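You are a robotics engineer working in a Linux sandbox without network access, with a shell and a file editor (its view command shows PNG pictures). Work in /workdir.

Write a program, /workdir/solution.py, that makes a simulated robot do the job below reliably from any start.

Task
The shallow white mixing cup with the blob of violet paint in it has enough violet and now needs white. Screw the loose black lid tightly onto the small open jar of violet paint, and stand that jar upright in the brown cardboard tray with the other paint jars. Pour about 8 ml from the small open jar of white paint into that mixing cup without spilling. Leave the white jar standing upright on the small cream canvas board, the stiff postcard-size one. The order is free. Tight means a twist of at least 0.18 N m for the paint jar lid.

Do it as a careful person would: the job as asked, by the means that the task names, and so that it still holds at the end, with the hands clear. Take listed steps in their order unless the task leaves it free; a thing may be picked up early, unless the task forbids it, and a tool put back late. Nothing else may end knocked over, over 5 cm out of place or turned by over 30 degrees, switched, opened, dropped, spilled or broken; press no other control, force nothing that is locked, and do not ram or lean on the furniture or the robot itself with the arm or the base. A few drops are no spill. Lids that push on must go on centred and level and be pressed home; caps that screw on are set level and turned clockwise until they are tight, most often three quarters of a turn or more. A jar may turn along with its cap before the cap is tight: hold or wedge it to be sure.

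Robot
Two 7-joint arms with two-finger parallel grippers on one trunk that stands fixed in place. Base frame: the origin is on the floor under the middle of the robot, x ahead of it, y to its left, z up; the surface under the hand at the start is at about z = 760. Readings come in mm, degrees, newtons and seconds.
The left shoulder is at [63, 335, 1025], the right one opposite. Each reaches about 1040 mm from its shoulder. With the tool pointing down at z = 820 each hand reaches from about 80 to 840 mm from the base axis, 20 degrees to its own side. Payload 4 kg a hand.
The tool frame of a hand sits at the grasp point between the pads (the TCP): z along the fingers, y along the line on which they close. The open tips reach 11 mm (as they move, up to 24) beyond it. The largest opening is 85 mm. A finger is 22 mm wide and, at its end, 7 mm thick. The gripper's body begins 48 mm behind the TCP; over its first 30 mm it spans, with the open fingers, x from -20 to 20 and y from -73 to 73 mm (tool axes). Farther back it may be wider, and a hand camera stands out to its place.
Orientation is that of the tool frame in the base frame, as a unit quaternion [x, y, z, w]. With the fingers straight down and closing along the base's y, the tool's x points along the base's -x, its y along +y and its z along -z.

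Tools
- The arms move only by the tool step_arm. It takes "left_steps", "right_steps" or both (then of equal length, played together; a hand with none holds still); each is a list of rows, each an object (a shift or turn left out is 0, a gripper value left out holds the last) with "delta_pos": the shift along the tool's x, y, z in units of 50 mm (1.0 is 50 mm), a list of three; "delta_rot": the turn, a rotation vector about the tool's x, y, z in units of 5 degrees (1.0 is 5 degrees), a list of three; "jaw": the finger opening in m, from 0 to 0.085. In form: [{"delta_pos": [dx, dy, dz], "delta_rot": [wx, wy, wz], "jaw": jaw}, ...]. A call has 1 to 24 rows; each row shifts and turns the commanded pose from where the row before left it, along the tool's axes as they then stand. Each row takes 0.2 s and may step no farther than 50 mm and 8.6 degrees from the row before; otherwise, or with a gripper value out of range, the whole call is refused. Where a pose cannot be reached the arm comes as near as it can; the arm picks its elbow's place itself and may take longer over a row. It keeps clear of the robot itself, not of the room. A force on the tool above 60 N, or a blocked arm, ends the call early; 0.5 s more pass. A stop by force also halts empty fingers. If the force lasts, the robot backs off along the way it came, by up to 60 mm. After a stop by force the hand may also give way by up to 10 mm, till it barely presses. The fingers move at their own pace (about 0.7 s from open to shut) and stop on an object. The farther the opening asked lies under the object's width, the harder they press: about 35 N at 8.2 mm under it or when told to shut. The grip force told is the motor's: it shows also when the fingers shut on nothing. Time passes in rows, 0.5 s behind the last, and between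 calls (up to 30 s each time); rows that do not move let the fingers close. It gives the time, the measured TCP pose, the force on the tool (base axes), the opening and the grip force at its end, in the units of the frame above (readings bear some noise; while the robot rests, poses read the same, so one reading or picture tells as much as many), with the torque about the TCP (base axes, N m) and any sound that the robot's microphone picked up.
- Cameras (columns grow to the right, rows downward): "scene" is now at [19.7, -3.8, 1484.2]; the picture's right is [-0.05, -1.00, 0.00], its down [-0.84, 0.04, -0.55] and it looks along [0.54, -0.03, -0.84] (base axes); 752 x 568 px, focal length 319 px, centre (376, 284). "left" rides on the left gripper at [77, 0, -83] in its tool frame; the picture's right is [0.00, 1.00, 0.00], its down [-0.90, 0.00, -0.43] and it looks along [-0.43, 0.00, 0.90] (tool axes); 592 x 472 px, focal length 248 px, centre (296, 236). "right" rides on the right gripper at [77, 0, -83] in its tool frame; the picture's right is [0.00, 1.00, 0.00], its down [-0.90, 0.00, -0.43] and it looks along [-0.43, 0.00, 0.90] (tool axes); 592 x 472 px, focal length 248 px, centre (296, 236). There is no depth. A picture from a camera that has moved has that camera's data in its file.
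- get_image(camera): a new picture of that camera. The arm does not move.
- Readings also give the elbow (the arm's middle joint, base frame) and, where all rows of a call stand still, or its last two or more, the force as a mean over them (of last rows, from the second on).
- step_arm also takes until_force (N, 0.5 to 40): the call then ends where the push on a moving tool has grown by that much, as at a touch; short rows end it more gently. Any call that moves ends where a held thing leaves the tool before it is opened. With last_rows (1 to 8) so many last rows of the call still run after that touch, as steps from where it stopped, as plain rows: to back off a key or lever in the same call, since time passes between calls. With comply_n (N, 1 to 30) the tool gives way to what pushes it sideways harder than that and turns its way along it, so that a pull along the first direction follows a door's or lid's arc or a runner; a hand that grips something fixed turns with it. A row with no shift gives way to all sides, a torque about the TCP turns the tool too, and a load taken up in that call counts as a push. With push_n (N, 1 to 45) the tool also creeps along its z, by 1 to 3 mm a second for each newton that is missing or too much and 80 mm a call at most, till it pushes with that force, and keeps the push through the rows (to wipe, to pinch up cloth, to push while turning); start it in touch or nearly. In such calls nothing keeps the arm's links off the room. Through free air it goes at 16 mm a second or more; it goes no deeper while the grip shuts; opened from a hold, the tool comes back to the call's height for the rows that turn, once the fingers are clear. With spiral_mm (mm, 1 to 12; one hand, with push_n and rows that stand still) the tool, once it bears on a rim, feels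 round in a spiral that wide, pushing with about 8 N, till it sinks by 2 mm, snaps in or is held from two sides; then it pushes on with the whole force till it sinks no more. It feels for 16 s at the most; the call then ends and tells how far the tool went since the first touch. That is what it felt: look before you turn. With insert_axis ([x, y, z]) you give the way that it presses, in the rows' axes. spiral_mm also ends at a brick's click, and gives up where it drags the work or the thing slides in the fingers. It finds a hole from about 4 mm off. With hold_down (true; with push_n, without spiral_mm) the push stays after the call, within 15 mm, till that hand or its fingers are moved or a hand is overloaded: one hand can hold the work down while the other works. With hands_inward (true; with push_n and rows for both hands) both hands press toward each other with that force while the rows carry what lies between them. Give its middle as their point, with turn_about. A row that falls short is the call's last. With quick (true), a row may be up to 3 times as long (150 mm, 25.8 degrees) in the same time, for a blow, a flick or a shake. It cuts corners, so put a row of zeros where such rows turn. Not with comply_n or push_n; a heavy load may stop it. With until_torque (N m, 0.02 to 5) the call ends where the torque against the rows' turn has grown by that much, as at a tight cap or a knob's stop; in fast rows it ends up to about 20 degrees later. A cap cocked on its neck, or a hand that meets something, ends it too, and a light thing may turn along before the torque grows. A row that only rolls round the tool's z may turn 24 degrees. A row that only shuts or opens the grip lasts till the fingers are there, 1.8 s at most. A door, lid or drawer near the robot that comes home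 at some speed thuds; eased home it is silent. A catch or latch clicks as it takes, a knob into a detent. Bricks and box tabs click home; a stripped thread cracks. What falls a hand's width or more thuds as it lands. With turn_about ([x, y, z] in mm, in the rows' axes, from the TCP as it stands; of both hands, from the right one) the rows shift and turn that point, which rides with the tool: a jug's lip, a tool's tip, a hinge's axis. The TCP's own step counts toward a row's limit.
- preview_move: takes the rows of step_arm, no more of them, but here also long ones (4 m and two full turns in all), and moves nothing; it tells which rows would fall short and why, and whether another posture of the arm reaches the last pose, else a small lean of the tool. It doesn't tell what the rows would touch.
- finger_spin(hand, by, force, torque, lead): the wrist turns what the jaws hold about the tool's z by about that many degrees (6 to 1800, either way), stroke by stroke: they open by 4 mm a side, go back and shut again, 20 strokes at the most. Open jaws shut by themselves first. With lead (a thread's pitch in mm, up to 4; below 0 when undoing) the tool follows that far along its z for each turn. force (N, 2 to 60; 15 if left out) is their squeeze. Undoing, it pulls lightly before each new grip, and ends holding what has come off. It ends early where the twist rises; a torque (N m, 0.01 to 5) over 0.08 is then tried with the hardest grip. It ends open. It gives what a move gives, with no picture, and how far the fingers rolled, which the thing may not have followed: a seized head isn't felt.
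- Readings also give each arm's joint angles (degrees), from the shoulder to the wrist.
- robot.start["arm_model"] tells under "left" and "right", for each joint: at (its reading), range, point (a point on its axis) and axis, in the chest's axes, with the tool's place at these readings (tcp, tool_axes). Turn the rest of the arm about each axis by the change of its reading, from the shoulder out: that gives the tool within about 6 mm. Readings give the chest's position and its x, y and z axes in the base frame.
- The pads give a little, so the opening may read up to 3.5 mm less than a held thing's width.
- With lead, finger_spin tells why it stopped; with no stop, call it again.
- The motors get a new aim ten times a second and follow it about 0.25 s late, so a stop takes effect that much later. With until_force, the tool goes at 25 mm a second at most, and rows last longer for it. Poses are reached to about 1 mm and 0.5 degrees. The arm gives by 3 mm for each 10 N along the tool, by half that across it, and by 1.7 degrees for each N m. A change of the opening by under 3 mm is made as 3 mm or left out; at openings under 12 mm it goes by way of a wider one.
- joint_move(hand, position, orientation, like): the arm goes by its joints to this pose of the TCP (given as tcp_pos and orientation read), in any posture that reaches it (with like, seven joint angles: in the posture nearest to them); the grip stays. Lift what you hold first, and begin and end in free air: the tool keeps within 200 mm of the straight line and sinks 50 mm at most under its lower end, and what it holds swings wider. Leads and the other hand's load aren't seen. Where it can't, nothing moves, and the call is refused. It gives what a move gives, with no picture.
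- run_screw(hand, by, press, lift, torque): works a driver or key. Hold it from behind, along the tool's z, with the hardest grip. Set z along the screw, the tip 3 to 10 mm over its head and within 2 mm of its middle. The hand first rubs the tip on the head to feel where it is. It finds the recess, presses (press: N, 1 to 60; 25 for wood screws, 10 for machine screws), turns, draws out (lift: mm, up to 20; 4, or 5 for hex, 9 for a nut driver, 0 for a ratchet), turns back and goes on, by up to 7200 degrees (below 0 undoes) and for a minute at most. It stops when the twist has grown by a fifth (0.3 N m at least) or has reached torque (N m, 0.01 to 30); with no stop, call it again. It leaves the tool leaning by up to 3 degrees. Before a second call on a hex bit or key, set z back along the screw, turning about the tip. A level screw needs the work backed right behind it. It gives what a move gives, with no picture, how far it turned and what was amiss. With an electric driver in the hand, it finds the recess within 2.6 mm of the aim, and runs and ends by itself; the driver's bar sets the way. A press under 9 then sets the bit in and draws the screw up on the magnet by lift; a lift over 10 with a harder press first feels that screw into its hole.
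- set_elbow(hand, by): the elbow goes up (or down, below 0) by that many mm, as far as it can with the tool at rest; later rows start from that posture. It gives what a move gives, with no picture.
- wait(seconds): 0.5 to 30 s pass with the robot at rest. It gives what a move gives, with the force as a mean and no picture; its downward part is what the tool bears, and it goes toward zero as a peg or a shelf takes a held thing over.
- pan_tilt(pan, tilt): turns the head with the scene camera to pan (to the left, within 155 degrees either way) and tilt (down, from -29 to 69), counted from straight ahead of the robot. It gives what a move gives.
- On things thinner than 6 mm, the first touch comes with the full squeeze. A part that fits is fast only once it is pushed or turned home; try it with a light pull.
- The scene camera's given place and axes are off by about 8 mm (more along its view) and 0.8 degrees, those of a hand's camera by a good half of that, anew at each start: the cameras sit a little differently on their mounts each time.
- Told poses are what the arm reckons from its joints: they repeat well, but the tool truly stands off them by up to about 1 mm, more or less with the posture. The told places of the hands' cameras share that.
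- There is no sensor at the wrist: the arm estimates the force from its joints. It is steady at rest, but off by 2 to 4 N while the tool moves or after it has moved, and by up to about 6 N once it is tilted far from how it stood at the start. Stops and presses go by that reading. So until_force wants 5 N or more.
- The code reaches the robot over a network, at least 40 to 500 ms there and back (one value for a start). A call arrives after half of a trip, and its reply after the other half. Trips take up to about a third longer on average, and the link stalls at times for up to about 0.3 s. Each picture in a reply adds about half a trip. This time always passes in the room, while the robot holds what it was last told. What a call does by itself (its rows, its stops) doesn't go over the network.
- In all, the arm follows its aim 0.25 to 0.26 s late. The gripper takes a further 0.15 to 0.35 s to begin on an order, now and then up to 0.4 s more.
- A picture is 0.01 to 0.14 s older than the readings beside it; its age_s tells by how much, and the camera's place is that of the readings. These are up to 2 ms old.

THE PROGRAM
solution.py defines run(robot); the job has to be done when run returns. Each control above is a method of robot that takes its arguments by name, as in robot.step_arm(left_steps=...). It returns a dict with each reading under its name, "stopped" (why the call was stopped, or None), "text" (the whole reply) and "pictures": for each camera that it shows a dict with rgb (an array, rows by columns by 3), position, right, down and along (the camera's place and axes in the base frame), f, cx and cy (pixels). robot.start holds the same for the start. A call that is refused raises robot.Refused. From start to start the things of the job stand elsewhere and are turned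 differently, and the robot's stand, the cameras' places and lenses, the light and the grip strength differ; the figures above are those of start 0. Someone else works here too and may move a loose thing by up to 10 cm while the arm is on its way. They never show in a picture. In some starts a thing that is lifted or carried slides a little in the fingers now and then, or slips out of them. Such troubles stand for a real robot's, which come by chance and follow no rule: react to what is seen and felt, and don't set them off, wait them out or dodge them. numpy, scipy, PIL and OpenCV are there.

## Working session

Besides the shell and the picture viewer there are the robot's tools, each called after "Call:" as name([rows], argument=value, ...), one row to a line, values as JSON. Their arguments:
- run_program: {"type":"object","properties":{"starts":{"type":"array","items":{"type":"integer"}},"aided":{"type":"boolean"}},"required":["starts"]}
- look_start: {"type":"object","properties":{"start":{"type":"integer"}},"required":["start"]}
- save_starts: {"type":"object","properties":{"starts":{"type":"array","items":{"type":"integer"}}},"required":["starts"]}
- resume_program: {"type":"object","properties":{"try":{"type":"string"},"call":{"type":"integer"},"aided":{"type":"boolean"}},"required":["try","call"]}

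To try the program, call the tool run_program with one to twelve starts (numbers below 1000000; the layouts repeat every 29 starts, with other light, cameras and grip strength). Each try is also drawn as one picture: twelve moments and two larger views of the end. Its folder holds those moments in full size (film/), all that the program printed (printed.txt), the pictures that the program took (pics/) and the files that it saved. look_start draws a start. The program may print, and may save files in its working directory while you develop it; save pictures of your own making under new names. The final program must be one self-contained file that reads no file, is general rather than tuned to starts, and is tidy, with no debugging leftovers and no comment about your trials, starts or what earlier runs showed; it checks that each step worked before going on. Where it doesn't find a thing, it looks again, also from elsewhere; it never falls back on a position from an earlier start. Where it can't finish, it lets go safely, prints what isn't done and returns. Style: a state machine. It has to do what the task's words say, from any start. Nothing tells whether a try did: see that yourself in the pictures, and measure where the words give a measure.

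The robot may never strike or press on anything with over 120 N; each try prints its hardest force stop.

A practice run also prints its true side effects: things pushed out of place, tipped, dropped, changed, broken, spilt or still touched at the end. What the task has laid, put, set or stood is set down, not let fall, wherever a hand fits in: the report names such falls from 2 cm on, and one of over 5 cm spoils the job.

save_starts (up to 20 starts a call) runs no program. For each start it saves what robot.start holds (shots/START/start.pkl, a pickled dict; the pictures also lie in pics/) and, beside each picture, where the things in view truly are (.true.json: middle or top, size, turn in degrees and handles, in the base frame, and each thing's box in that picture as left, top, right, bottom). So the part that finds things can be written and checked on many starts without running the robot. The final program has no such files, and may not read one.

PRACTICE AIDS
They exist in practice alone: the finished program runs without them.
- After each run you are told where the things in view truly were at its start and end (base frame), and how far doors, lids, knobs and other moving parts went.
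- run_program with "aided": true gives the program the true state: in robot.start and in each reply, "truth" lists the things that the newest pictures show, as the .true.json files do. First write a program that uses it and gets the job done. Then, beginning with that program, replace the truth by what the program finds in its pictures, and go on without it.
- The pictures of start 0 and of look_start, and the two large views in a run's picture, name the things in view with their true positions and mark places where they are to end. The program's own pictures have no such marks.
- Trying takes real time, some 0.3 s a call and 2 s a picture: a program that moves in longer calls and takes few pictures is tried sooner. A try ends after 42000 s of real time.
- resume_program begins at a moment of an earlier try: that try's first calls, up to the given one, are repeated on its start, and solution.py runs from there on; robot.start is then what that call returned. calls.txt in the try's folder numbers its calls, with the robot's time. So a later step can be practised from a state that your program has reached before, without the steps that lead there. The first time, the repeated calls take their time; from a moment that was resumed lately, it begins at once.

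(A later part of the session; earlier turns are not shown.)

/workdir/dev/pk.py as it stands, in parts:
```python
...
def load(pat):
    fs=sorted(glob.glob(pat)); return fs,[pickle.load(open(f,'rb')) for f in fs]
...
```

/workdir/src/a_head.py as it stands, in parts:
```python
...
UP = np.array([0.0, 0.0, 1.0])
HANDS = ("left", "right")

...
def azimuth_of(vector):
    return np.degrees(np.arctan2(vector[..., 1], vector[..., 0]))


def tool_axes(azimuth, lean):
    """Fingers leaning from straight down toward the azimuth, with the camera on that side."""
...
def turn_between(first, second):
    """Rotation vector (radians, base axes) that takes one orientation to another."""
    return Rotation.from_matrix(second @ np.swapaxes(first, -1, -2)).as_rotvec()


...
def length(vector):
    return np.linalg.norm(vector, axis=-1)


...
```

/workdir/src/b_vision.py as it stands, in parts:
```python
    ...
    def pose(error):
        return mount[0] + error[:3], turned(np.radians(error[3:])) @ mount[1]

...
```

```bash
cd /workdir; cat src/b_vision.py; cat dev/t_find.py
```

```text
# -------------------------------------------------------------------------------- vision

# Straight outline edges of the open gripper's one half, in the tool frame.
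GRIPPER_EDGES = np.array([
    [(12.2, -71.8, -53.1), (11.7, -73.9, -41.3)], [(7.2, -64.3, -32.9), (7.6, -59.1, -31.3)],
    [(6.8, -55.9, -24.3), (6.9, -55.6, -6.7)], [(10.7, -46.6, 7.3), (10.3, -42.7, 7.7)],
    [(4.6, -42.5, 10.5), (-6.5, -42.5, 10.5)], [(-10.9, -42.5, 2.9), (-10.9, -42.5, -25.2)],
    [(10.6, -15.4, -48.9), (10.6, -9.2, -48.9)], [(10.5, -8.7, -48.7), (10.6, -3.7, -49.9)]])
TABLE_AREA = ((150.0, -560.0), (1070.0, 560.0))
COLOURS = ("seen", "table", "pale", "violet", "dark", "brown")


def pixels(image, uv):
    """Bilinear samples of an image at the points uv; zero outside it."""
    flat = np.clip(np.nan_to_num(uv.reshape(-1, 2), nan=-9), -9, 9999).astype(np.float32)
    count = len(flat)
    sheet = np.resize(flat, (count // 1024 + 1, 1024, 2))
    values = cv2.remap(image, sheet, None, cv2.INTER_LINEAR)
    return values.reshape(-1, *image.shape[2:])[:count].reshape(*uv.shape[:-1], *image.shape[2:])


def peaks(strength, offsets):
    """Offset and height of each row's highest peak; the height is 0 if it lies at an end."""
    rows = np.arange(len(strength))
    best = strength.argmax(1)
    k = np.clip(best, 1, len(offsets) - 2)
    before, top, after = strength[rows, k - 1], strength[rows, k], strength[rows, k + 1]
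    shift = np.clip(0.5 * (before - after) / np.minimum(before - 2 * top + after, -1e-6), -1, 1)
    return offsets[k] + shift * (offsets[1] - offsets[0]), top * (best == k)


def told_camera(picture):
    """The camera's pose as the robot tells it; the axes are right, down and along."""
    axes = np.column_stack([picture["right"], picture["down"], picture["along"]])
    return np.array(picture["position"], float), Rotation.from_matrix(axes).as_matrix()


def calibrate_mount(pictures, mount):
    """A hand camera's true pose in the tool frame, from where the open gripper shows."""
    edges = np.concatenate([GRIPPER_EDGES, (GRIPPER_EDGES * (1, -1, 1))[:, ::-1]])
    share = np.linspace(0.08, 0.92, 6)[:, None]
    points = (edges[:, None, 0] * (1 - share) + edges[:, None, 1] * share).reshape(-1, 3)
    greys = [cv2.GaussianBlur(p["rgb"].max(2).astype(np.float32), (0, 0), 0.8) for p in pictures]
    focal, centre = pictures[0]["f"], np.array([pictures[0]["cx"], pictures[0]["cy"]]) - 0.5

    def pose(error):
        return mount[0] + error[:3], turned(np.radians(error[3:])) @ mount[1]

    def project(where, error):
        place, axes = pose(error)
        local = (where - place) @ axes
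        return centre + focal * local[..., :2] / local[..., 2:]

    error = np.zeros(6)
    along = project(edges[:, 1], error) - project(edges[:, 0], error)
    outward = np.repeat(along[:, ::-1] * (1, -1) / length(along)[:, None], len(share), 0)
    shifts = np.mgrid[-12:13, -12:13, -14:15:2].reshape(3, -1).T
    uv = project(points - shifts[:, None], error)
    contrast = 0
    for grey in greys:
        inner, outer = pixels(grey, uv - 2 * outward), pixels(grey, uv + 2 * outward)
        contrast += np.clip((outer - inner) / (outer + inner + 20), -0.1, 0.35).mean(1)
    error[:3] = shifts[contrast.argmax()]
    for reach in (4, 3, 2):
        start = project(points, error)
        offsets = np.arange(-reach, reach + 0.1, 0.5)
        line = start[:, None] + outward[:, None] * offsets[:, None]
        step = 0.5 * outward[:, None]
        found = [peaks(pixels(g, line + step) - pixels(g, line - step), offsets) for g in greys]

        def misfit(e):
            moved = ((project(points, e) - start) * outward).sum(1)
            each = [(offset - moved) * (height > 10) for offset, height in found]
            return np.concatenate(each + [e[3:] * np.sqrt(len(greys))])

        error = least_squares(misfit, error, loss="cauchy", f_scale=0.4).x
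    return pose(error)


class View:
    """A picture with its camera's pose, its colour classes, and the robot masked out."""

    def __init__(self, picture, camera, hidden=()):
        self.place, self.axes = camera
        self.focal = picture["f"]
        self.centre = np.array([picture["cx"], picture["cy"]]) - 0.5
        self.rgb = cv2.GaussianBlur(picture["rgb"].astype(np.float32) / 255, (0, 0), 0.6)
        seen = np.ones(self.rgb.shape[:2], np.uint8)
        for solid in hidden:
            ahead = solid[(solid - self.place) @ self.axes[:, 2] > 5]
            if len(ahead) > 2:
                hull = cv2.convexHull(self.project(ahead).round().astype(np.int32))
                cv2.fillConvexPoly(seen, hull, 0)
        seen = seen > 0
        hue, saturation, value = cv2.split(cv2.cvtColor(self.rgb, cv2.COLOR_RGB2HSV))
        table = (abs(hue - 197) < 16) & (saturation > 0.62) & (value > 0.1)
        self.level = np.median(value[table & seen]) if (table & seen).sum() > 500 else 0.65
        value = value / self.level
        classes = {
            "seen": seen,
            "table": table,
            "pale": (saturation < 0.3) & (value > 0.56),
            "violet": (abs(hue - 258) < 27) & (saturation > 0.35),
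            "dark": (saturation < 0.42) & (value < 0.52),
            "brown": (abs(hue - 40) < 20) & (saturation > 0.27) & (value > 0.12),
        }
        self.mask = {name: (classes[name] & seen).astype(np.float32) for name in COLOURS}
        # Tint, which a shadow leaves as it is, and a little brightness.
        total = self.rgb.sum(2, keepdims=True) + 0.1 * self.level
        self.tone = np.dstack([self.rgb / total, 0.16 * np.log(total)])

    def project(self, points):
        local = (points - self.place) @ self.axes
        return self.centre + self.focal * local[..., :2] / np.maximum(local[..., 2:], 1e-3)

    def sample(self, image, xy, height=0.0):
        """What an image of this view shows at points so high over the table."""
        return pixels(image, self.project(at_height(xy, height)))

    def share(self, colour, xy, height=0.0):
        return self.sample(self.mask[colour], xy, height)

    def spread(self, height):
        """By how much a level shape at this height looks larger on the table behind it."""
        above = self.place[2] - TABLE
        return above / np.maximum(above - height, 1.0)

    def behind(self, xy, height):
        """The point of the table that a raised point hides."""
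        return self.place[:2] + (xy - self.place[:2]) * np.asarray(self.spread(height))[..., None]

    def grain(self, xy):
        """About how many mm of the table a pixel covers there."""
        ray = at_height(xy, 0) - self.place
        return length(ray) / self.focal * np.sqrt(length(ray) / abs(ray[..., 2]))


def round_outline(view, xy, circles, count=36):
    """Outline of an upright round thing as thrown on the table: points and outward normals."""
    centres = view.behind(np.asarray(xy)[..., None, :], circles[:, 1])
    radii = circles[:, 0] * view.spread(circles[:, 1])
    middle = (centres[..., :1, :] + centres[..., -1:, :]) / 2
    rays = heading(np.arange(count) * 360 / count)[:, :2]
    along = np.einsum("...ci,ri->...rc", centres - middle, rays)
    half_chord = (radii ** 2 - ((centres - middle) ** 2).sum(-1))[..., None, :] + along ** 2
    reach = np.where(half_chord > 0, along + np.sqrt(np.maximum(half_chord, 0)), 0)
    points = middle + reach.max(-1)[..., None] * rays
    normals = points - np.take_along_axis(centres, reach.argmax(-1)[..., None], -2)
    return points, normals / length(normals)[..., None]


def box_outline(view, place, size, count=14):
    """The same for a box at place = (x, y, yaw)."""
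    points, normals = [], []
    for side in range(4):
        normal, along = heading(place[2] + 90.0 * np.array([side, side + 1]))[:, :2]
        middle = place[:2] + normal * size[side % 2] / 2
        line = middle + np.outer(np.linspace(-0.44, 0.44, count) * size[1 - side % 2], along)
        faces_camera = (view.place[:2] - middle) @ normal > 0
        points.append(view.behind(line, 0.0 if faces_camera else size[2]))
        normals.append(np.tile(normal, (count, 1)))
    return np.concatenate(points), np.concatenate(normals)


def outline(view, kind, place):
    if kind in BOXES:
        return box_outline(view, place, BOXES[kind])
    return round_outline(view, place, ROUND[kind])


def fit_outline(view, shape, guess, reaches=(7.0, 3.5, 2.0), image=None, least=0.05):
    """Move the outline shape(parameters) onto the picture's edges.

    Gives the parameters, the share of the visible outline that lies on an edge, and the
    share of the outline that is visible.
    """
    image = view.tone if image is None else image
    best = np.array(guess, float)
    for reach in reaches:
        start, normals = shape(best)
        grain = view.grain(start.mean(0))
        offsets = np.linspace(-1, 1, 21) * (reach + grain)
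        line = start[:, None] + normals[:, None] * offsets[:, None]
        step = 1.2 * grain * normals[:, None]
        change = length(view.sample(image, line + step) - view.sample(image, line - step))
        offset, height = peaks(change * (1 - 0.4 * np.linspace(-1, 1, 21) ** 2), offsets)
        visible = np.minimum(view.share("seen", line + step), view.share("seen", line - step))
        visible = visible.min(1) > 0.99
        weight = visible * (height > least) * np.minimum(height / (3 * least), 1)
        before = best

        def misfit(p):
            moved = ((shape(p)[0] - start) * normals).sum(1)
            return np.r_[(offset - moved) * weight, 0.05 * (p - before)]

        fit = least_squares(misfit, best, loss="soft_l1", f_scale=0.5 * grain, diff_step=1e-5)
        best = fit.x
    close = abs(fit.fun[:len(weight)]) < (1.0 + grain) * weight
    return best, close.sum() / max(visible.sum(), 1), visible.mean()


def round_likeness(view, kind, xy):
    """How much this view shows that round thing at the points xy (0 to 1), and its weight."""
    circles = ROUND[kind]
    top = circles[-1, 1]
    points, normals = round_outline(view, xy, circles, 24)
    gap = 2.0 + 1.2 * view.grain(xy)[:, None, None]
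    inner, outer = points - gap * normals, points + gap * normals
    visible = view.share("seen", inner) * view.share("seen", outer) > 0.99

    def around(values):
        return (values * visible).sum(1) / np.maximum(visible.sum(1), 1)

    def patch(colour, radius, height):
        spots = np.concatenate([heading(np.arange(0, 360, 45) + 22 * k)[:, :2] * radius * k / 2
                                for k in (1, 2)])
        where = xy[:, None] + spots
        return (view.share(colour, where, height).sum(1)
                / np.maximum(view.share("seen", where, height).sum(1), 4))

    contrast = length(view.sample(view.tone, inner) - view.sample(view.tone, outer))
    edge = around(np.clip(contrast / 0.12, 0, 1))
    if kind == "cup":
        rim = around(view.share("pale", inner) * (1 - view.share("pale", outer)))
        score = (rim + edge) / 2 * np.minimum(patch("violet", 20, 2) / 0.12, 1)
    elif kind == "violet":
        score = patch("violet", 9, top) * (1 - around(view.share("violet", outer))) * (1 + edge) / 2
    elif kind == "white":
        plain = around(np.maximum(view.share("table", outer), view.share("pale", outer)))
        body = 1 - around(view.share("table", inner))
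        score = patch("pale", 9, top) * patch("pale", 8, top / 2) ** 0.5 * edge * plain * body
    else:
        score = patch("dark", 11, top) * (1 - around(view.share("dark", outer))) * edge
        if kind == "lid":
            score = score * around(view.share("dark", inner)) ** 0.5
    weight = np.clip(visible.mean(1) * 2.5 - 1, 0, 1) * view.share("seen", xy, top)
    return score, weight / view.grain(xy)


def find_round(views, kind, area, step, allowed):
    """The likeliest place of a round thing in the area, and its likeness."""
    cells = grid(*area, step).reshape(-1, 2)
    cells = cells[allowed(cells)]
    colour = {"violet": "violet", "white": "pale", "cup": "pale"}.get(kind, "dark")
    radius, top = ROUND[kind][-1]
    probes = heading(np.arange(0, 360, 60))[:, :2] * (radius - 6)
    promising = np.zeros(len(cells), bool)
    for view in views:
        promising |= view.share(colour, cells[:, None] + probes, top).sum(1) > 3.5
    cells = cells[promising]
    if not len(cells):
        return None, 0.0
    scores, weights = np.stack([round_likeness(view, kind, cells) for view in views], 1)
    likeness = (scores * weights).sum(0) / (weights.sum(0) + 0.03)
    return cells[likeness.argmax()], likeness.max()


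def find_box(views, kind, area, step, allowed):
    """The likeliest (x, y, yaw) of the tray or the board in the area, and its likeness."""
    long, wide, high = BOXES[kind]
    cells = grid(np.subtract(area[0], long / 2), np.add(area[1], long / 2), step)
    seen, own, fill = np.zeros((3,) + cells.shape[:2], np.float32)
    for view in views:
        weight = 1 / view.grain(cells) ** 2
        seen += weight * view.share("seen", cells, high / 2)
        own += weight * view.share("brown" if kind == "tray" else "pale", cells, high / 2)
        if kind == "tray":
            fill += weight * (view.mask["seen"] > 0).any() * (
                view.share("seen", cells, high / 2) - view.share("table", cells, high / 2))
        else:
            rough = cv2.morphologyEx(view.rgb.min(2), cv2.MORPH_GRADIENT, disc(5)) / view.level
            fill += weight * view.sample(view.mask["pale"] * (rough < 0.14), cells, high)
    own, fill = own / (seen + 1e-6), fill / (seen + 1e-6)
    seen = (seen > 1e-4).astype(np.float32)
    wanted = allowed(cells) & np.all((cells >= area[0]) & (cells <= area[1]), -1)
    reach = step * np.ceil((np.hypot(long, wide) / 2 + 15) / step)
    kernel_cells = grid((-reach, -reach), (reach, reach), step)

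    def mean(image, region):
        kernel = (region / region.sum()).astype(np.float32)
        cover = cv2.filter2D(seen, -1, kernel, borderType=cv2.BORDER_CONSTANT)
        total = cv2.filter2D(image, -1, kernel, borderType=cv2.BORDER_CONSTANT)
        return total / np.maximum(cover, 0.4)

    best = (None, 0.0)
    for yaw in np.arange(0.0, 180.0, 5.0):
        u, v = np.moveaxis(kernel_cells @ heading([yaw, yaw + 90])[:, :2].T, -1, 0)
        beyond = np.maximum(abs(u) - long / 2, abs(v) - wide / 2)
        inner, outer = abs(beyond + 9) < 6, abs(beyond - 8) < 5
        if kind == "tray":
            score = (mean(own, inner) - mean(own, outer)) * mean(fill, beyond < -8)
        else:
            sides = np.array([mean(own, inner & side) - mean(own, outer & side) for side in (
                u > long / 2 - 15, -u > long / 2 - 15, v > wide / 2 - 15, -v > wide / 2 - 15)])
            score = (sides.mean(0) + sides.min(0)) / 2 * mean(fill, beyond < -14) ** 3
        score = score * wanted
        if score.max() > best[1]:
            best = (np.r_[cells.reshape(-1, 2)[score.argmax()], yaw], score.max())
    return best


def beyond_edge(kind, place, xy):
    """How far points lie outside a thing's footprint (below zero: inside)."""
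    offset = xy[..., :2] - place[:2]
    if kind in ROUND:
        return length(offset) - ROUND[kind][:, 0].max()
    local = abs(offset @ heading([place[2], place[2] + 90])[:, :2].T)
    local = local - np.array(BOXES[kind][:2]) / 2
    return length(np.maximum(local, 0)) + np.minimum(local.max(-1), 0)


def find(views, kind, known, near=None, within=0.0):
    """Where a thing is, on the whole table or near a point; None if the views don't show it."""
    area = TABLE_AREA if near is None else (near[:2] - within, near[:2] + within)

    def allowed(cells):
        free = np.ones(cells.shape[:-1], bool)
        for other, place in known.items():
            if other != kind and other != "board" and (kind, other) != ("capped", "tray"):
                free &= beyond_edge(other, place, cells) > 8
        return free

    search = find_box if kind in BOXES else find_round
    place, likeness = search(views, kind, area, 4.0 if near is None else 3.0, allowed)
    if likeness < 0.4:
        return None
    view = max(views, key=lambda v: v.share("seen", outline(v, kind, place)[0]).mean() ** 3
               / v.grain(place[:2]))
    return fit_outline(view, lambda p: outline(view, kind, p), place)[0]


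import sys,pickle,json,time
exec(open('src/a_head.py').read()+open('src/b_vision.py').read())
def gripper_solids(w,pose):
    tip=tip_depth(w); out=[]
    def box(x,y,z): return np.array(np.meshgrid(x,y,z)).reshape(3,-1).T
    for s in(1,-1):
        out.append(box((-12.5,12.5),(s*(w/2-1),s*(w/2+14)),(tip+1,tip-40)))
        out.append(np.vstack([box((-20,20),(s*(w/2),s*(w/2+33)),(tip-38,tip-50)),box((-20,20),(s*8,s*70),(-56,))]))
    out.append(box((-20,14),(-40,40),(-47,-60)))
    return [pose[0]+o@pose[1].T for o in out]
N=dict(tray='paint tray',cup='mixing cup',board='postcard-size canvas board',violet='violet paint jar',lid='paint jar lid',white='white paint jar')
ERR={k:[] for k in N}
for s in range(32):
    d=pickle.load(open(f'shots/{s}/start.pkl','rb')); views=[]; tr=[]
    t0=time.time()
    for h in HANDS:
        p=d['pictures'][h]; P=np.array(d[h+'_tcp_pos']); R=Rotation.from_quat(d[h+'_orientation']).as_matrix()
        c=told_camera(p); m=calibrate_mount([p],(R.T@(c[0]-P),R.T@c[1]))
        views.append(View(p,(P+R@m[0],R@m[1]),gripper_solids(85,(P,R))))
    for c in('scene','left','right'): tr+=json.load(open(f'shots/{s}/pics/000_{c}.true.json'))['things']
    known={};o=[]
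    for k,n in N.items():
        T=[np.array(t.get('centre',t.get('top'))) for t in tr if t['name']==n]; T=[t for t in T if t[2]<790]
        f=find(views,k,known)
        if f is not None: known[k]=f
        vis=max(v.share('seen',T[0][:2],10) for v in views) if T else -1
        if f is None: o.append(f'{k} none{"!" if vis>.5 else ""}')
        elif T:
            e=f[:2]-T[0][:2]; ERR[k].append(e)
            if length(e)>4: o.append(f'{k} {e.round()}{"!" if vis>.5 else ""}')
    print(s,round(time.time()-t0,1),' | '.join(o))
for k,e in ERR.items():
    e=np.array(e); e=e[length(e)<10]; print(k,len(e),e.mean(0).round(1),e.std(0).round(1))
```

```bash
cd /workdir; cat dev/lib0.py dev/kin.py dev/mont.py dev/pk.py dev/e3.py
```

```text
import numpy as np, json, pickle, cv2
from scipy.spatial.transform import Rotation as Rot
def unit(v):
    v=np.asarray(v,float); return v/np.linalg.norm(v)
def tool_R(az,lean,flip=False):
    """az: heading (deg) of the way the fingers lean to; lean from straight down; camera (tool x) on the far/top side unless flip"""
    a=np.radians(az); l=np.radians(lean)
    h=np.array([np.cos(a),np.sin(a),0]); up=np.array([0,0,1.])
    z=np.sin(l)*h-np.cos(l)*up
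    x=np.cos(l)*h+np.sin(l)*up
    if flip: x=-x
    return np.column_stack([x,np.cross(z,x),z])
class Bot:
    def __init__(s,robot):
        s.r=robot; s.last=robot.start; s.n=0
    def pose(s,h):
        return np.array(s.last[h+'_tcp_pos'],float),Rot.from_quat(s.last[h+'_orientation']).as_matrix()
    def call(s,name,**k):
        r=getattr(s.r,name)(**k)
        if 'left_tcp_pos' in r: s.last=r
        return r
    def rows(s,h,p,R,step=45,turn=8,jaw=None,start=None):
        p0,R0=start or s.pose(h)
        rv=Rot.from_matrix(R0.T@R).as_rotvec()
        n=int(max(1,np.ceil(np.linalg.norm(p-p0)/step),np.ceil(np.degrees(np.linalg.norm(rv))/turn)))
        out=[]
        for i in range(n):
            Ri=R0@Rot.from_rotvec(rv*i/n).as_matrix()
            d=dict(delta_pos=(Ri.T@(p-p0)/n/50).tolist(),delta_rot=(np.degrees(rv)/n/5).tolist())
            if jaw is not None: d['jaw']=jaw/1000
            out.append(d)
        return out
    def move(s,h,p,R=None,step=45,turn=8,jaw=None,**k):
        p=np.array(p,float)
        if R is None: R=s.pose(h)[1]
        rows=s.rows(h,p,R,step,turn,jaw)
        for i in range(0,len(rows),24):
            r=s.call('step_arm',**{h+'_steps':rows[i:i+24]},**k)
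            if r['stopped']: print('STOPPED',r['stopped']); break
        q,Q=s.pose(h)
        print('move',h,p.round(1),'err',(q-p).round(1),round(np.degrees(Rot.from_matrix(Q.T@R).magnitude()),1),'F',r[h+'_ft_force'],'J',r[h+'_joint angles'],'t',r['time'],list(r.get('pictures',{})))
        return r
    def jm(s,h,p,R,**k):
        r=s.call('joint_move',hand=h,position=list(map(float,p)),orientation=Rot.from_matrix(R).as_quat().tolist(),**k)
        q,Q=s.pose(h)
        print('jm',h,np.round(p,1),'err',(q-p).round(1),round(np.degrees(Rot.from_matrix(Q.T@R).magnitude()),1),'F',r[h+'_ft_force'],'J',r[h+'_joint angles'],'t',r['time'])
        return r
    def jaw(s,h,w):
        r=s.call('step_arm',**{h+'_steps':[dict(jaw=w/1000)]})
        print('jaw',h,w,r[h+'_gripper_width'],r[h+'_gripper_force'])
        return r
    def pic(s,c,tag=''):
        r=s.r.get_image(camera=c)
        p=r['pictures'][c]
        s.n+=1
        pickle.dump(dict(p,truth=r.get('truth'),last={k:v for k,v in s.last.items() if k not in('pictures','truth')}),open(f'p{s.n:02d}_{c}_{tag}.pkl','wb'))
        s.rep=r
        return p
def thing(robot,name,k=0):
    t=robot.start['truth']
    if isinstance(t,dict): t=t['things']
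    return [x for x in t if x['name']==name][k]
CAM=np.array([77,0,-83.])
import numpy as np,pickle,re
from scipy.spatial.transform import Rotation as Rot
class Arm:
    def __init__(s,m,chest):
        s.q0=np.radians(m['at']); s.P=np.array(m['point'])+chest; s.A=np.array(m['axis']); s.A/=np.linalg.norm(s.A,axis=1)[:,None]
        s.tcp=np.array(m['tcp'])+chest; s.R=Rot.from_matrix(np.array(m['tool_axes']).T).as_matrix()
    def fk(s,q):
        R=np.eye(3); t=np.zeros(3); P=[];A=[]
        for i in range(7):
            P.append(R@s.P[i]+t); A.append(R@s.A[i])
            Q=Rot.from_rotvec(s.A[i]*(q[i]-s.q0[i])).as_matrix()
            t=t+R@(s.P[i]-Q@s.P[i]); R=R@Q
        return R@s.tcp+t,R@s.R,np.array(P),np.array(A)
    def track(s,q,p,R,n=30,W=np.ones(7)):
        p0,R0,_,_=s.fk(q); rv=Rot.from_matrix(R@R0.T).as_rotvec()
        for i in list(range(1,n+1))+[n,n]:
            a,B,P,A=s.fk(q)
            e=np.r_[(p0+(p-p0)*i/n-a)/1000,Rot.from_matrix(Rot.from_rotvec(rv*i/n).as_matrix()@R0@B.T).as_rotvec()]
            J=np.vstack([np.cross(A,(a-P)/1000).T,A.T])
            q=q+W*(np.linalg.pinv(J*W)@e)
        return q
if __name__=='__main__':
  for run,s in(('003_start0',0),('005_start8',8)):
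    d=pickle.load(open(f'shots/{s}/start.pkl','rb'))
    arms={h:Arm(d['arm_model'][h],np.array(d['chest position'])) for h in('left','right')}
    q={h:arms[h].q0 for h in arms}
    for l in open(f'runs/{run}/printed.txt'):
        m=re.match(r'move (\w+) .* J (\[.*?\])',l)
        if m:
            h=m[1]; qq=np.radians(eval(m[2])); p,R,P,_=arms[h].fk(qq)
            e=arms[h].track(q[h],p,R); print(h[0],np.degrees(qq-q[h]).round(0).astype(int),np.degrees(e-qq).round(0).astype(int),P[3].round())
            q[h]=qq
import sys,cv2,numpy as np
def mont(ims,cols,out,sc=1.0,labels=None):
    ims=[cv2.resize(i,None,fx=sc,fy=sc,interpolation=cv2.INTER_AREA if sc<1 else cv2.INTER_CUBIC) if sc!=1 else i.copy() for i in ims]
    h=max(i.shape[0] for i in ims); w=max(i.shape[1] for i in ims)
    rows=(len(ims)+cols-1)//cols
    M=np.zeros((rows*h,cols*w,3),np.uint8)
    for k,i in enumerate(ims):
        if labels: cv2.putText(i,str(labels[k]),(3,14),cv2.FONT_HERSHEY_SIMPLEX,0.5,(0,0,255),1)
        M[k//cols*h:k//cols*h+i.shape[0],k%cols*w:k%cols*w+i.shape[1]]=i
    cv2.imwrite(out,M)
if __name__=='__main__':
    out,cols,sc=sys.argv[1],int(sys.argv[2]),float(sys.argv[3])
    mont([cv2.imread(f) for f in sys.argv[4:]],cols,out,sc,[f[-22:] for f in sys.argv[4:]])
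import pickle,glob,cv2,numpy as np,sys
sys.path.insert(0,'/workdir/dev')
from mont import mont
def load(pat):
    fs=sorted(glob.glob(pat)); return fs,[pickle.load(open(f,'rb')) for f in fs]
def bgr(p): return np.ascontiguousarray(p['rgb'][:,:,::-1])
if __name__=='__main__':
    out,cols,sc,pat=sys.argv[1],int(sys.argv[2]),float(sys.argv[3]),sys.argv[4]
    fs,ps=load(pat)
    ims=[bgr(p) for p in ps]
    if len(sys.argv)>5:
        x0,y0,x1,y1=map(int,sys.argv[5:9]); ims=[i[y0:y1,x0:x1] for i in ims]
    mont(ims,cols,out,sc,[f.split('/')[-1][:-4] for f in fs])
def look_R(cam,target,roll=0):
    """tool orientation whose camera looks from cam to target"""
    a=unit(np.array(target,float)-cam); right=unit(np.cross(a,[0,0,1])); down=np.cross(a,right)
    r=np.radians(roll); right,down=right*np.cos(r)+down*np.sin(r),down*np.cos(r)-right*np.sin(r)
    T=np.column_stack([[0,1,0],[-.903,0,-.43],[-.43,0,.903]])
    return Rot.from_matrix(np.column_stack([right,down,a])@T.T).as_matrix()
def run(robot):
    b=Bot(robot)
    w=np.array(thing(robot,'white paint jar')['centre']); w[2]=760
    c=np.array([400,100,760.])
    az=-90; L=65
    R=tool_R(az,L)
    g=w+[0,0,17]-R[:,2]*12
    b.move('right',[430,-350,1000])
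    b.move('left',g+[0,0,100]-R[:,2]*50,R)
    b.move('left',g-R[:,2]*50,R); b.pic('left','pre')
    b.move('left',g,R,step=15,jaw=50)
    b.jaw('left',0); b.pic('left','grip')
    p,Q=b.pose('left')
    b.move('left',g+[0,0,50],R,step=15)
    h=np.array([np.cos(np.radians(az)),np.sin(np.radians(az)),0])
    lip_t=Q.T@(w+[0,0,38]+h*12-p)
    def go(th,turn):
        Rt=tool_R(az,L-th)
        lip=c+[0,0,46+38*max(0,np.cos(np.radians(th)))]
        b.move('left',lip-Rt@lip_t,Rt,step=15,turn=turn)
    go(0,4); go(30,6); go(60,6)
    for th in [70,75,80,85,90,95,100,105,110]:
        go(th,3)
        b.call('wait',seconds=0.5)
        b.pic('left',f't{th}')
    go(70,8); go(40,8);b.pic('left','back40'); go(0,8)
    b.move('left',g+[0,0,50],R,step=25); b.pic('left','back')
    b.move('left',g,R,step=15); b.jaw('left',60)
    b.move('left',g+[0,50,150],R)
    Rd=tool_R(0,0,True)
    b.move('right',c+[77,-100,150],Rd)
    b.move('right',c+[77,0,40],Rd); b.pic('right','top')
    cam=c+[0,-150,100]; R2=look_R(cam,c+[0,0,70]); 
    b.move('right',cam-R2@CAM+[0,-30,80],R2); b.pic('right','obl')
    cam=c+[50,-170,45]; R2=look_R(cam,c+[50,0,0],90)
    print(R2,cam-R2@CAM)
    b.move('right',cam-R2@CAM+[0,0,80],R2)
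    b.move('right',cam-R2@CAM,R2,step=15); b.pic('right','side')
```

```bash
cd /workdir; sed -i 's|    return values.reshape(-1, \*image.shape\[2:\])\[:count\].reshape(\*uv.shape\[:-1\], \*image.shape\[2:\])|    return values.reshape(-1, *image.shape[2:])[:count].reshape(uv.shape[:-1] + image.shape[2:])|' src/b_vision.py; time python3 dev/t_find.py
```

```text
0 8.1 tray [36. -4.] | cup none! | board [553. 624.]! | violet [-4.  0.]! | white [572. 269.]
1 8.2 board [529. 543.]! | violet none!
2 7.6 board [648. 711.]! | white [575. -22.]!
3 7.3 board [ 517. -569.]!
4 7.2 board [ 613. -341.]!
5 6.9 board [461. 770.]! | violet [-10.   3.]! | white [-11.   6.]!
6 6.7 tray [ 5. -1.]! | board [ 500. -161.]!
7 6.7 board [473. 801.]!
8 6.9 board [479. 891.]!
9 6.5 tray [ 5. -2.]! | board [217. 649.]! | violet [-10.   8.]!
10 6.7 board [635. 844.]! | lid [ 309. -263.]!
11 6.8 cup none | board [303. 560.]
12 7.3 board [ 695. -327.]!
13 7.7 board [591. 573.]! | lid [ 327. -200.]!
14 7.4 cup none | board [463. 703.]!
15 7.4 board [389. 375.]! | violet [-7.  7.]!
16 7.4 cup none | board [519. 814.] | white [ 287. -532.]
17 7.7 board [ 521. -386.]!
18 7.3 tray [ 5. -0.]! | board [525. 695.]!
19 7.1 tray [4. 0.]! | board [452. 145.]!
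20 7.0 tray [5. 1.] | board [544. 249.]!
21 6.7 board [227. 716.]!
22 7.1 tray [10. -4.]! | cup [ 4. -4.]! | board [11. -6.]!
23 7.0 board [484. 845.]! | lid [ 269. -118.]!
24 7.2 board [230. 563.]!
25 8.5 board [491. 606.]!
26 8.6 tray [ 3. -4.] | board [817. -35.]
27 8.0 board [400. 797.]!
28 8.6 board [283. 783.]!
29 8.8 board [ 585. -288.]!
30 8.9 tray [-635. -162.]! | board [518. 562.]! | violet [-7. -3.]! | lid [ 194. -128.]!
31 8.8 board [548. 721.]! | white [ 113. -385.]
tray 24 [ 2.3 -0.5] [1.8 1.2]
cup 28 [ 1.4 -0.5] [1.1 1. ]
board 0 [nan nan] [nan nan]
violet 29 [-1.8 -0.5] [2.3 1.6]
lid 27 [ 1.5 -0.4] [1.  0.9]
white 27 [ 1.  -0.4] [0.9 0.9]/workdir/dev/t_find.py:33: RuntimeWarning: Mean of empty slice.
  e=np.array(e); e=e[length(e)<10]; print(k,len(e),e.mean(0).round(1),e.std(0).round(1))
numpy/_core/_methods.py:136: RuntimeWarning: invalid value encountered in divide
  ret = um.true_divide(
numpy/_core/_methods.py:222: RuntimeWarning: Degrees of freedom <= 0 for slice
  ret = _var(a, axis=axis, dtype=dtype, out=out, ddof=ddof,
numpy/_core/_methods.py:180: RuntimeWarning: invalid value encountered in divide
  arrmean = um.true_divide(arrmean, div, out=arrmean,
numpy/_core/_methods.py:211: RuntimeWarning: invalid value encountered in divide
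  ret = um.true_divide(

real	4m1.006s
user	3m57.958s
sys	0m2.564s
```

View /workdir/start0/pics/000_scene.png

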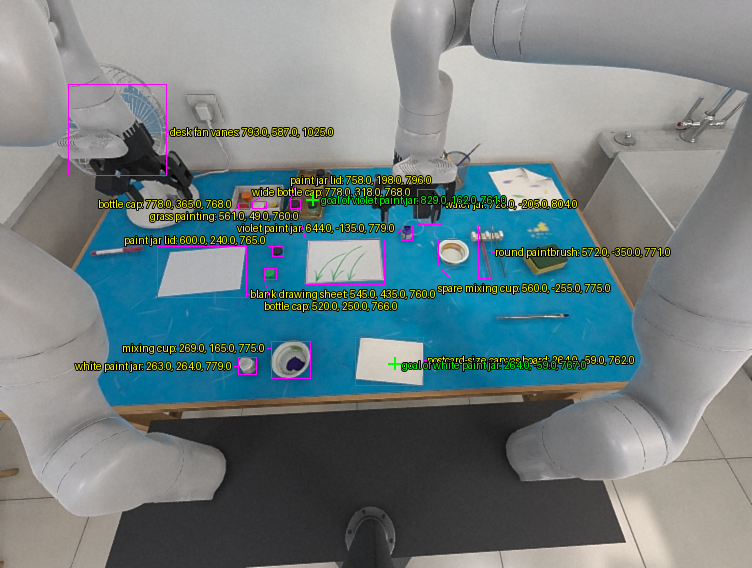

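```bash
cd /workdir; cat dev/tab.py; python3 dev/tab.py
```

```text
import json,pickle
for s in range(32):
    t=json.load(open(f'shots/{s}/pics/000_scene.true.json'))['things']
    d=pickle.load(open(f'shots/{s}/start.pkl','rb'))
    o=[]
    for n in ['violet paint jar','paint jar lid','paint tray','white paint jar','mixing cup','postcard-size canvas board']:
        for x in t:
            if x['name']==n:
                p=x.get('centre',x.get('top'))
                o.append(f"{n[:6]} {p[0]:.0f},{p[1]:.0f},{p[2]:.0f}"+(f" y{x['yaw']:.0f}" if n[:6] in('paint ','postca') and 'lid' not in n else ''))
    print(s,' | '.join(o))
    print('    ',[round(v) for v in d['left_tcp_pos']],[round(v) for v in d['right_tcp_pos']],d['head pan, tilt'],d['chest position'],d['pictures']['scene']['f'],d['pictures']['left']['f'])
names={}
for s in range(32):
    t=json.load(open(f'shots/{s}/pics/000_scene.true.json'))['things']
    for x in t: names.setdefault(x['name'],set()).add(tuple(x.get('size',[])))
for k,v in names.items(): print(k,v)
0 violet 644,-135,779 | paint  600,240,765 | paint  758,198,796 | paint  829,162,761 y-7 | white  263,264,779 | mixing 269,165,775 | postca 264,-59,762 y-98
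     [505, 377, 1050] [448, -98, 1035] [-2.9, 56.9] [0.1, 0.1, 1024.8] 319.0 247.9
1 violet 654,82,779 | paint  650,190,765 | paint  768,102,796 | paint  738,57,796 | white  476,-131,779 | mixing 482,20,775 | postca 311,11,762 y138
     [470, 273, 1057] [438, -140, 1122] [-12.1, 50.7] [0.1, 0.0, 1024.7] 304.9 247.9
2 violet 453,170,779 | paint  600,190,765 | paint  847,-37,761 y-7 | white  222,227,779 | mixing 351,-42,775 | postca 263,-174,762 y-18
     [418, 191, 1079] [434, -154, 1116] [-15.8, 64.4] [0.1, -0.1, 1024.9] 365.1 247.9
3 violet 545,-82,779 | paint  650,240,765 | paint  848,46,761 y-76 | white  252,295,779 | mixing 286,-118,775 | postca 389,85,762 y-110
     [397, 232, 1105] [437, -144, 1063] [11.9, 63.6] [-0.1, 0.0, 1024.8] 305.2 247.9
4 violet 594,-3,779 | paint  650,140,765 | paint  852,-15,796 | paint  923,22,761 y8 | white  270,160,779 | mixing 373,39,775 | postca 352,-97,762 y89
     [423, 177, 1118] [515, -173, 1045] [-18.1, 54.7] [0.1, -0.1, 1024.7] 323.6 247.9
5 violet 499,-175,779 | paint  600,190,765 | paint  756,131,796 | paint  756,81,796 | paint  783,56,761 y-90 | white  279,186,779 | mixing 416,71,775 | postca 295,-213,762 y154
     [476, 261, 1028] [430, -162, 1117] [7.0, 51.7] [0.0, 0.0, 1024.8] 323.4 247.9
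6 violet 456,106,779 | paint  600,140,765 | paint  769,-32,796 | paint  845,-57,761 y-38 | white  424,185,779 | mixing 268,-96,775 | postca 389,-293,762 y-6
     [430, 166, 1091] [432, -159, 1061] [-11.4, 60.7] [-0.0, 0.1, 1024.9] 346.5 247.9
7 violet 485,-162,779 | paint  600,190,765 | paint  810,42,761 y-87 | white  345,96,779 | mixing 309,-57,775 | postca 322,-244,762 y72
     [423, 179, 1106] [430, -160, 1112] [-8.8, 50.7] [-0.1, 0.1, 1025.0] 285.4 247.9
8 violet 612,-227,779 | paint  600,140,765 | paint  686,-154,796 | paint  740,-4,796 | paint  686,-104,796 | paint  740,-54,796 | paint  713,-79,761 y90 | white  409,173,779 | mixing 435,28,775 | postca 356,-327,762 y-102
     [444, 121, 1066] [410, -207, 1102] [-24.3, 62.2] [0.1, 0.0, 1025.0] 379.8 247.9
9 violet 709,-163,779 | paint  650,190,765 | paint  929,55,761 y-21 | white  367,274,779 | mixing 300,84,775 | postca 422,-231,762 y133
     [418, 191, 1088] [328, -553, 1083] [6.8, 51.0] [0.1, -0.0, 1024.8] 341.2 247.9
10 violet 596,4,779 | paint  650,240,765 | paint  895,47,761 y84 | white  366,223,779 | mixing 401,8,775 | postca 300,-287,762 y98
     [471, 271, 1056] [442, -125, 1106] [-6.5, 55.4] [0.0, -0.0, 1024.5] 311.0 247.9
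11 violet 698,141,779 | paint  650,190,765 | paint  924,59,761 y-132 | white  469,325,779 | mixing 278,-106,775 | postca 296,-234,762 y-177
     [477, 260, 1060] [501, -210, 1059] [-11.0, 61.8] [-0.2, -0.1, 1024.6] 317.5 247.9
12 violet 648,-114,779 | paint  600,190,765 | paint  871,-7,761 y29 | white  412,50,779 | mixing 430,212,775 | postca 255,-186,762 y52
     [407, 214, 1100] [414, -200, 1076] [3.3, 57.3] [-0.0, 0.1, 1024.6] 367.2 247.9
13 violet 497,95,779 | paint  600,190,765 | paint  819,33,761 y-15 | white  363,304,779 | mixing 320,201,775 | postca 250,-24,762 y-6
     [425, 409, 1095] [374, -37, 1113] [15.6, 60.4] [0.0, -0.1, 1024.7] 315.1 247.9
14 violet 494,83,779 | paint  600,190,765 | white  461,-65,779 | mixing 271,143,775 | postca 342,-167,762 y21
     [492, 232, 1038] [495, -225, 1066] [1.7, 51.2] [-0.0, -0.1, 1024.7] 327.5 247.9
15 violet 686,-167,779 | paint  600,190,765 | paint  731,71,796 | paint  779,84,796 | paint  810,64,761 y-166 | white  443,159,779 | mixing 438,-267,775 | postca 241,-41,762 y-161
     [436, 145, 1051] [307, -577, 1068] [6.6, 54.3] [-0.0, 0.0, 1024.9] 330.6 247.9
16 violet 519,-169,779 | paint  600,140,765 | paint  859,-94,761 y-163 | white  264,149,779 | mixing 245,11,775 | postca 281,-324,762 y77
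     [516, 170, 1036] [468, -277, 1031] [-22.4, 55.8] [-0.1, -0.2, 1024.7] 327.5 247.9
17 violet 485,-132,779 | paint  600,240,765 | paint  845,30,761 y-144 | white  331,271,779 | mixing 426,46,775 | postca 340,-151,762 y-3
     [418, 192, 1096] [434, -150, 1099] [13.2, 59.9] [-0.1, 0.2, 1024.8] 340.8 247.9
18 violet 523,101,779 | paint  650,140,765 | paint  860,14,761 y74 | white  405,186,779 | mixing 367,-38,775 | postca 416,-198,762 y-15
     [418, 190, 1109] [422, -183, 1093] [-4.1, 52.5] [0.1, -0.0, 1024.7] 340.6 247.9
19 violet 559,-83,779 | paint  600,190,765 | paint  743,50,796 | paint  791,-14,761 y-73 | white  288,176,779 | mixing 416,-116,775 | postca 268,-152,762 y-110
     [495, 224, 1059] [429, -166, 1078] [2.0, 61.2] [-0.1, -0.3, 1024.6] 364.2 247.9
20 violet 549,-92,779 | paint  600,190,765 | paint  706,24,796 | paint  779,-9,761 y175 | white  368,14,779 | mixing 287,58,775 | postca 239,-186,762 y121
     [482, 250, 1073] [407, -213, 1090] [-17.8, 62.1] [-0.0, -0.1, 1024.8] 374.6 247.9
21 violet 478,-183,779 | paint  600,140,765 | paint  764,-54,796 | paint  730,-11,796 | white  426,104,779 | mixing 299,31,775 | postca 314,-327,762 y-77
     [432, 156, 1094] [488, -240, 1031] [-9.3, 56.7] [-0.2, 0.0, 1024.9] 382.6 247.9
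22 violet 645,69,779 | paint  925,-2,761 y-160 | white  434,188,779 | mixing 504,-34,775 | postca 737,-220,762 y171
     [421, 186, 1111] [442, -126, 1065] [-10.2, 54.2] [-0.0, 0.1, 1024.9] 371.4 247.9
23 violet 725,-63,779 | paint  650,190,765 | paint  821,138,796 | paint  850,64,761 y-89 | white  394,-20,779 | mixing 366,111,775 | postca 350,-288,762 y-170
     [527, 262, 1026] [419, -190, 1110] [-1.0, 52.7] [0.1, 0.0, 1025.0] 331.1 247.9
24 violet 522,-82,779 | paint  650,190,765 | white  265,83,779 | mixing 405,24,775 | postca 361,-125,762 y95
     [498, 219, 1035] [422, -183, 1098] [-11.5, 58.4] [0.0, 0.2, 1024.7] 325.0 247.9
25 violet 801,-174,779 | paint  650,140,765 | paint  798,-33,796 | white  465,172,779 | mixing 304,51,775 | postca 393,-134,762 y19
     [416, 198, 1128] [484, -248, 1026] [-0.4, 50.8] [0.0, 0.1, 1024.8] 305.3 247.9
26 violet 682,157,779 | paint  600,240,765 | paint  842,79,761 y-76 | white  453,71,779 | mixing 386,248,775 | postca 232,-215,762 y82
     [536, 384, 1030] [450, -94, 1068] [-9.0, 56.9] [-0.0, 0.0, 1024.8] 352.0 247.9
27 violet 685,-53,779 | paint  600,190,765 | paint  737,138,796 | paint  804,95,761 y167 | white  533,244,779 | mixing 318,-63,775 | postca 351,-224,762 y-52
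     [472, 270, 1035] [441, -132, 1116] [-11.2, 48.1] [0.1, -0.1, 1024.8] 285.1 247.9
28 violet 554,-61,779 | paint  650,240,765 | paint  827,114,796 | paint  831,34,761 y113 | white  508,282,779 | mixing 336,128,775 | postca 308,-294,762 y-89
     [488, 240, 1026] [444, -116, 1057] [-13.5, 61.2] [0.1, -0.0, 1024.7] 298.8 247.9
29 violet 644,-135,779 | paint  600,240,765 | paint  829,162,761 y-7 | white  263,264,779 | mixing 269,165,775 | postca 264,-59,762 y-98
     [379, 261, 1124] [446, -111, 1071] [12.6, 57.8] [-0.1, -0.0, 1024.8] 341.7 247.9
30 violet 654,82,779 | paint  650,190,765 | paint  738,57,796 | paint  816,39,761 y-33 | white  476,-131,779 | mixing 482,20,775 | postca 311,11,762 y138
     [416, 196, 1131] [440, -135, 1060] [-19.0, 54.0] [0.1, 0.2, 1024.8] 300.0 247.9
31 violet 453,170,779 | paint  600,190,765 | paint  847,-37,761 y-7 | white  222,227,779 | mixing 351,-42,775 | postca 263,-174,762 y-18
     [494, 228, 1046] [438, -138, 1063] [0.8, 57.1] [-0.0, -0.0, 1024.8] 363.9 247.9
violet paint jar {(31.0, 31.0, 38.0)}
paint tray {(207.0, 102.0)}
white paint jar {(31.0, 31.0, 38.0)}
mixing cup {(85.0, 85.0, 30.0)}
postcard-size canvas board {(150.0, 100.0, 4.0)}
blank drawing sheet {()}
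bottle cap {(28.0, 28.0, 13.0), (30.0, 30.0, 12.0)}
spare mixing cup {(85.0, 85.0, 30.0)}
paint jar lid {(29.0, 29.0, 10.0)}
grass painting {()}
desk fan vanes {()}
water jar {(68.0, 68.0, 88.0)}
round paintbrush {(180.0, 6.0, 6.0)}
wide bottle cap {(40.0, 40.0, 12.0)}
pen drawer {()}
black paint jar {(31.0, 31.0, 38.0)}
green paint jar {(31.0, 31.0, 38.0)}
wide flat paintbrush {(187.0, 9.0, 8.0)}
fine liner brush {(177.0, 5.0, 5.0)}
brush rest {(90.0, 22.0, 21.0)}
spare paint drawer {()}
water bottle cap {(28.0, 28.0, 13.0)}
small bottle cap {(20.0, 20.0, 14.0)}
blue paint jar {(31.0, 31.0, 38.0)}
sponge {()}
pen cap {(13.0, 11.0, 33.0)}
cap tub {(150.0, 105.0, 30.0)}
desk fan speed dial {()}
```

```bash
cd /workdir; cat > src/c_arm.py <<'EOF'
# ---------------------------------------------------------------------------- kinematics

class Arm:
    """One arm's kinematics, for whole arrays of postures (joint angles in radians)."""

    def __init__(self, start, hand):
        model = start["arm_model"][hand]
        origin, chest = np.array(start["chest position"]), np.array(start["chest axes"])
        self.zero = np.radians(model["at"])
        self.low, self.high = np.radians(model["range"]).T
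        self.points = origin + np.array(model["point"]) @ chest
        axes = np.array(model["axis"]) @ chest
        self.axes = axes / length(axes)[:, None]
        self.tcp = origin + np.array(model["tcp"]) @ chest
        self.tool = Rotation.from_matrix((np.array(model["tool_axes"]) @ chest).T).as_matrix()

    def forward(self, posture):
        """The tool's pose, and a point and the axis of each joint."""
        turn = np.broadcast_to(np.eye(3), posture.shape[:-1] + (3, 3))
        shift = np.zeros(posture.shape[:-1] + (3,))
        points, axes = [], []
        for k, (point, axis) in enumerate(zip(self.points, self.axes)):
            points.append(turn @ point + shift)
            axes.append(turn @ axis)
            angle = (posture[..., k] - self.zero[k])[..., None, None]
            cross = np.cross(np.eye(3), axis)
            turn = turn @ (np.eye(3) + np.sin(angle) * cross + (1 - np.cos(angle)) * cross @ cross)
            shift = points[-1] - turn @ point
        return (turn @ self.tcp + shift, turn @ self.tool), np.stack(points, -2), np.stack(axes, -2)

    def toward(self, posture, pose, free=1.0):
        """One least-motion step to a pose, as the robot's rows take it; also the miss in mm."""
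        (place, tool), points, axes = self.forward(posture)
        miss = np.concatenate([(pose[0] - place) / 1000, turn_between(tool, pose[1])], -1)
        rates = np.concatenate([np.cross(axes, (place[:, None] - points) / 1000), axes], -1)
        rates = rates * np.reshape(free, (-1, 1))
        square = np.swapaxes(rates, 1, 2) @ rates + 2e-5 * np.eye(6)
        step = (rates @ np.linalg.solve(square, miss[..., None]))[..., 0]
        step = step / np.maximum(abs(step).max(1, keepdims=True) / 0.6, 1)
        return posture + step, 1000 * length(miss * (1, 1, 1, 0.2, 0.2, 0.2))

    def postures(self, pose):
        """Postures with the elbow up that reach each of these poses, and their pose's index."""
        swivels = np.radians([-75, -50, -25, 0, 25, 50, 75])
        index = np.repeat(np.arange(len(pose[0])), len(swivels))
        posture = np.tile(np.radians([0, 35, 0, 90, 0, 50, 0]), (len(index), 1))
        posture[:, 2] = np.tile(swivels, len(pose[0]))
        wrist = pose[0] - WRIST * pose[1][..., 2] - self.points[0]
        posture[:, 0] = -np.radians(azimuth_of(wrist))[index] - 0.7 * posture[:, 2]
        for flipped in (False, True):
            if flipped:
                twin = posture * (1, 1, 1, 1, 1, -1, 1) + (0, 0, 0, 0, np.pi, 0, np.pi)
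                posture, index = np.vstack([posture, twin]), np.tile(index, 2)
            for _ in range(5 if flipped else 22):
                posture, miss = self.toward(posture, (pose[0][index], pose[1][index]),
                                            free=(1, 1, 0, 1, 1, 1, 1))
        posture = (posture + np.pi) % (2 * np.pi) - np.pi
        good = (miss < 2) & (self.slack(posture) > 5) & (posture[:, 1] > -0.5)
        return posture[good], index[good]

    def slack(self, posture):
        """Degrees left to the nearest joint limit."""
        return np.degrees(np.minimum(posture - self.low, self.high - posture).min(-1))


EOF
sed -i 's/^HANDS = ("left", "right")/HANDS = ("left", "right")\nWRIST = 309.5  # from the TCP back to the middle of the wrist/' src/a_head.py
cat > dev/t_arm.py <<'EOF'
import pickle,time
exec(open('src/a_head.py').read()+open('src/c_arm.py').read())
d=pickle.load(open('shots/13/start.pkl','rb'))
print(d['arm_model']['left'])
for h,az,lean,p in(('right',60,75,(497,95,780)),('right',90,75,(497,95,780)),('left',60,0,(497,95,820)),('left',90,0,(497,95,820))):
    a=Arm(d,h); t=time.time()
    q,i=a.postures((np.array([p],float),tool_axes(np.array([az]),lean)))
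    print(h,az,time.time()-t)
    for x in q: print(np.degrees(x).round(),a.forward(x)[1][3].round(),a.slack(x).round())
EOF
python3 dev/t_arm.py
```

```text
{'at': [22.85, 9.21, 42.42, 89.45, -6.21, 83.72, -160.1], 'range': [[-175.0, 175.0], [-126.0, 126.0], [-175.0, 175.0], [2.0, 145.0], [-175.0, 175.0], [-117.0, 117.0], [-175.0, 175.0]], 'point': [[60.0, 330.0, -128.4], [62.1, 335.0, 0.0], [95.6, 327.8, 207.7], [128.7, 308.7, 414.7], [325.6, 373.2, 391.3], [424.7, 408.8, 379.8], [424.9, 408.8, 212.4]], 'axis': [[0.0, 0.0, -1.0], [0.3884, 0.9215, 0.0], [0.1474, -0.0621, 0.9871], [-0.327, 0.9388, 0.1079], [0.9348, 0.3381, -0.1086], [-0.34, 0.9404, 0.0004], [0.0007, 0.0007, -1.0]], 'slides': [False, False, False, False, False, False, False], 'tcp': [425.0, 408.9, 70.3], 'tool_axes': [[-1.0, 0.0003, -0.0007], [0.0003, 1.0, 0.0007], [0.0007, 0.0007, -1.0]]}
right 60 0.015734195709228516
[-20. 115. -75. 120.   7. -46. 106.] [ 417. -470.  851.] 11.0
[ -8.  90. -50. 120.  27. -56.  59.] [ 476. -396. 1029.] 25.0
[ 10.  75. -25. 121.  32. -72.  29.] [ 461. -266. 1135.] 24.0
[  82.  111.   75.  123.  -10. -103.  -86.] [123.  56. 868.] 14.0
[  -8.   90.  -50.  120. -153.   57. -121.] [ 476. -395. 1030.] 22.0
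[  10.   75.  -25.  121. -148.   72. -151.] [ 461. -265. 1135.] 24.0
[ 30.  70.   0. 122.  29. -85.   6.] [ 406. -138. 1168.] 23.0
[  68.   87.   50.  123.    9. -104.  -47.] [ 223.   58. 1045.] 13.0
[ 82. 111.  75. 123. 170. 103.  94.] [122.  55. 867.] 5.0
right 90 0.014820337295532227
[ -24.  105.  -75.   98. -149.  -12. -101.] [ 429. -505.  922.] 21.0
[-15.  86. -50.  98. -71.  26. 166.] [ 463. -446. 1058.] 9.0
[  16.   70.    0.   99. -103.   72.  169.] [ 441. -226. 1169.] 6.0
[  33.   73.   25.  100. -115.   93.  162.] [ 401. -117. 1147.] 13.0
[-24. 105. -75.  98.  31.  12.  79.] [ 429. -505.  921.] 21.0
[-15.  86. -50.  98. 109. -26. -14.] [ 463. -446. 1058.] 40.0
[ -1.  74. -25.  98.  89. -50.  -8.] [ 464. -341. 1141.] 47.0
[ 16.  70.   0.  99.  77. -72. -11.] [ 441. -227. 1169.] 45.0
[ 33.  73.  25. 100.  65. -93. -18.] [ 402. -117. 1147.] 24.0
left 60 0.014737606048583984
[  -8.   66.  -75.   93.   65.   75. -138.] [ 436.  394. 1204.] 37.0
[  -0.   51.  -50.   93.   45.   58. -124.] [ 385.  339. 1293.] 51.0
[  13.   43.  -25.   93.   22.   49. -107.] [ 339.  273. 1335.] 52.0
[ 28.  40.   0.  94.  -0.  46. -88.] [ 301.  208. 1348.] 51.0
[ 44.  41.  25.  95. -22.  49. -70.] [ 267.  140. 1339.] 50.0
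[ 58.  48.  50.  95. -43.  57. -53.] [ 236.   67. 1302.] 50.0
[ 67.  61.  75.  96. -62.  74. -39.] [ 215.   -9. 1221.] 43.0
[  -8.   66.  -75.   93. -115.  -75.   42.] [ 436.  394. 1204.] 42.0
[  -0.   51.  -50.   93. -135.  -58.   56.] [ 384.  339. 1293.] 40.0
[  13.   43.  -25.   93. -158.  -49.   73.] [ 339.  273. 1335.] 17.0
[ 44.  41.  25.  95. 158. -49. 110.] [ 267.  140. 1339.] 17.0
[ 58.  48.  50.  95. 137. -57. 127.] [ 236.   67. 1302.] 38.0
[ 67.  61.  75.  96. 118. -74. 141.] [ 215.   -9. 1221.] 34.0
left 90 0.014590740203857422
[  -8.   66.  -75.   93.   65.   75. -168.] [ 436.  394. 1204.] 7.0
[  -0.   51.  -50.   93.   45.   58. -154.] [ 385.  339. 1293.] 21.0
[  13.   43.  -25.   93.   22.   49. -137.] [ 339.  273. 1335.] 38.0
[  28.   40.    0.   94.   -0.   46. -118.] [ 301.  208. 1348.] 51.0
[  44.   41.   25.   95.  -22.   49. -100.] [ 267.  140. 1339.] 50.0
[ 58.  48.  50.  95. -43.  57. -83.] [ 236.   67. 1302.] 50.0
[ 67.  61.  75.  96. -62.  74. -69.] [ 215.   -9. 1221.] 43.0
[  -8.   66.  -75.   93. -115.  -75.   12.] [ 436.  394. 1204.] 42.0
[  -0.   51.  -50.   93. -135.  -58.   26.] [ 384.  339. 1293.] 40.0
[  13.   43.  -25.   93. -158.  -49.   43.] [ 339.  273. 1335.] 17.0
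[ 44.  41.  25.  95. 158. -49.  80.] [ 267.  140. 1339.] 17.0
[ 58.  48.  50.  95. 137. -57.  97.] [ 236.   67. 1302.] 38.0
[ 67.  61.  75.  96. 118. -74. 111.] [ 215.   -9. 1221.] 43.0
```

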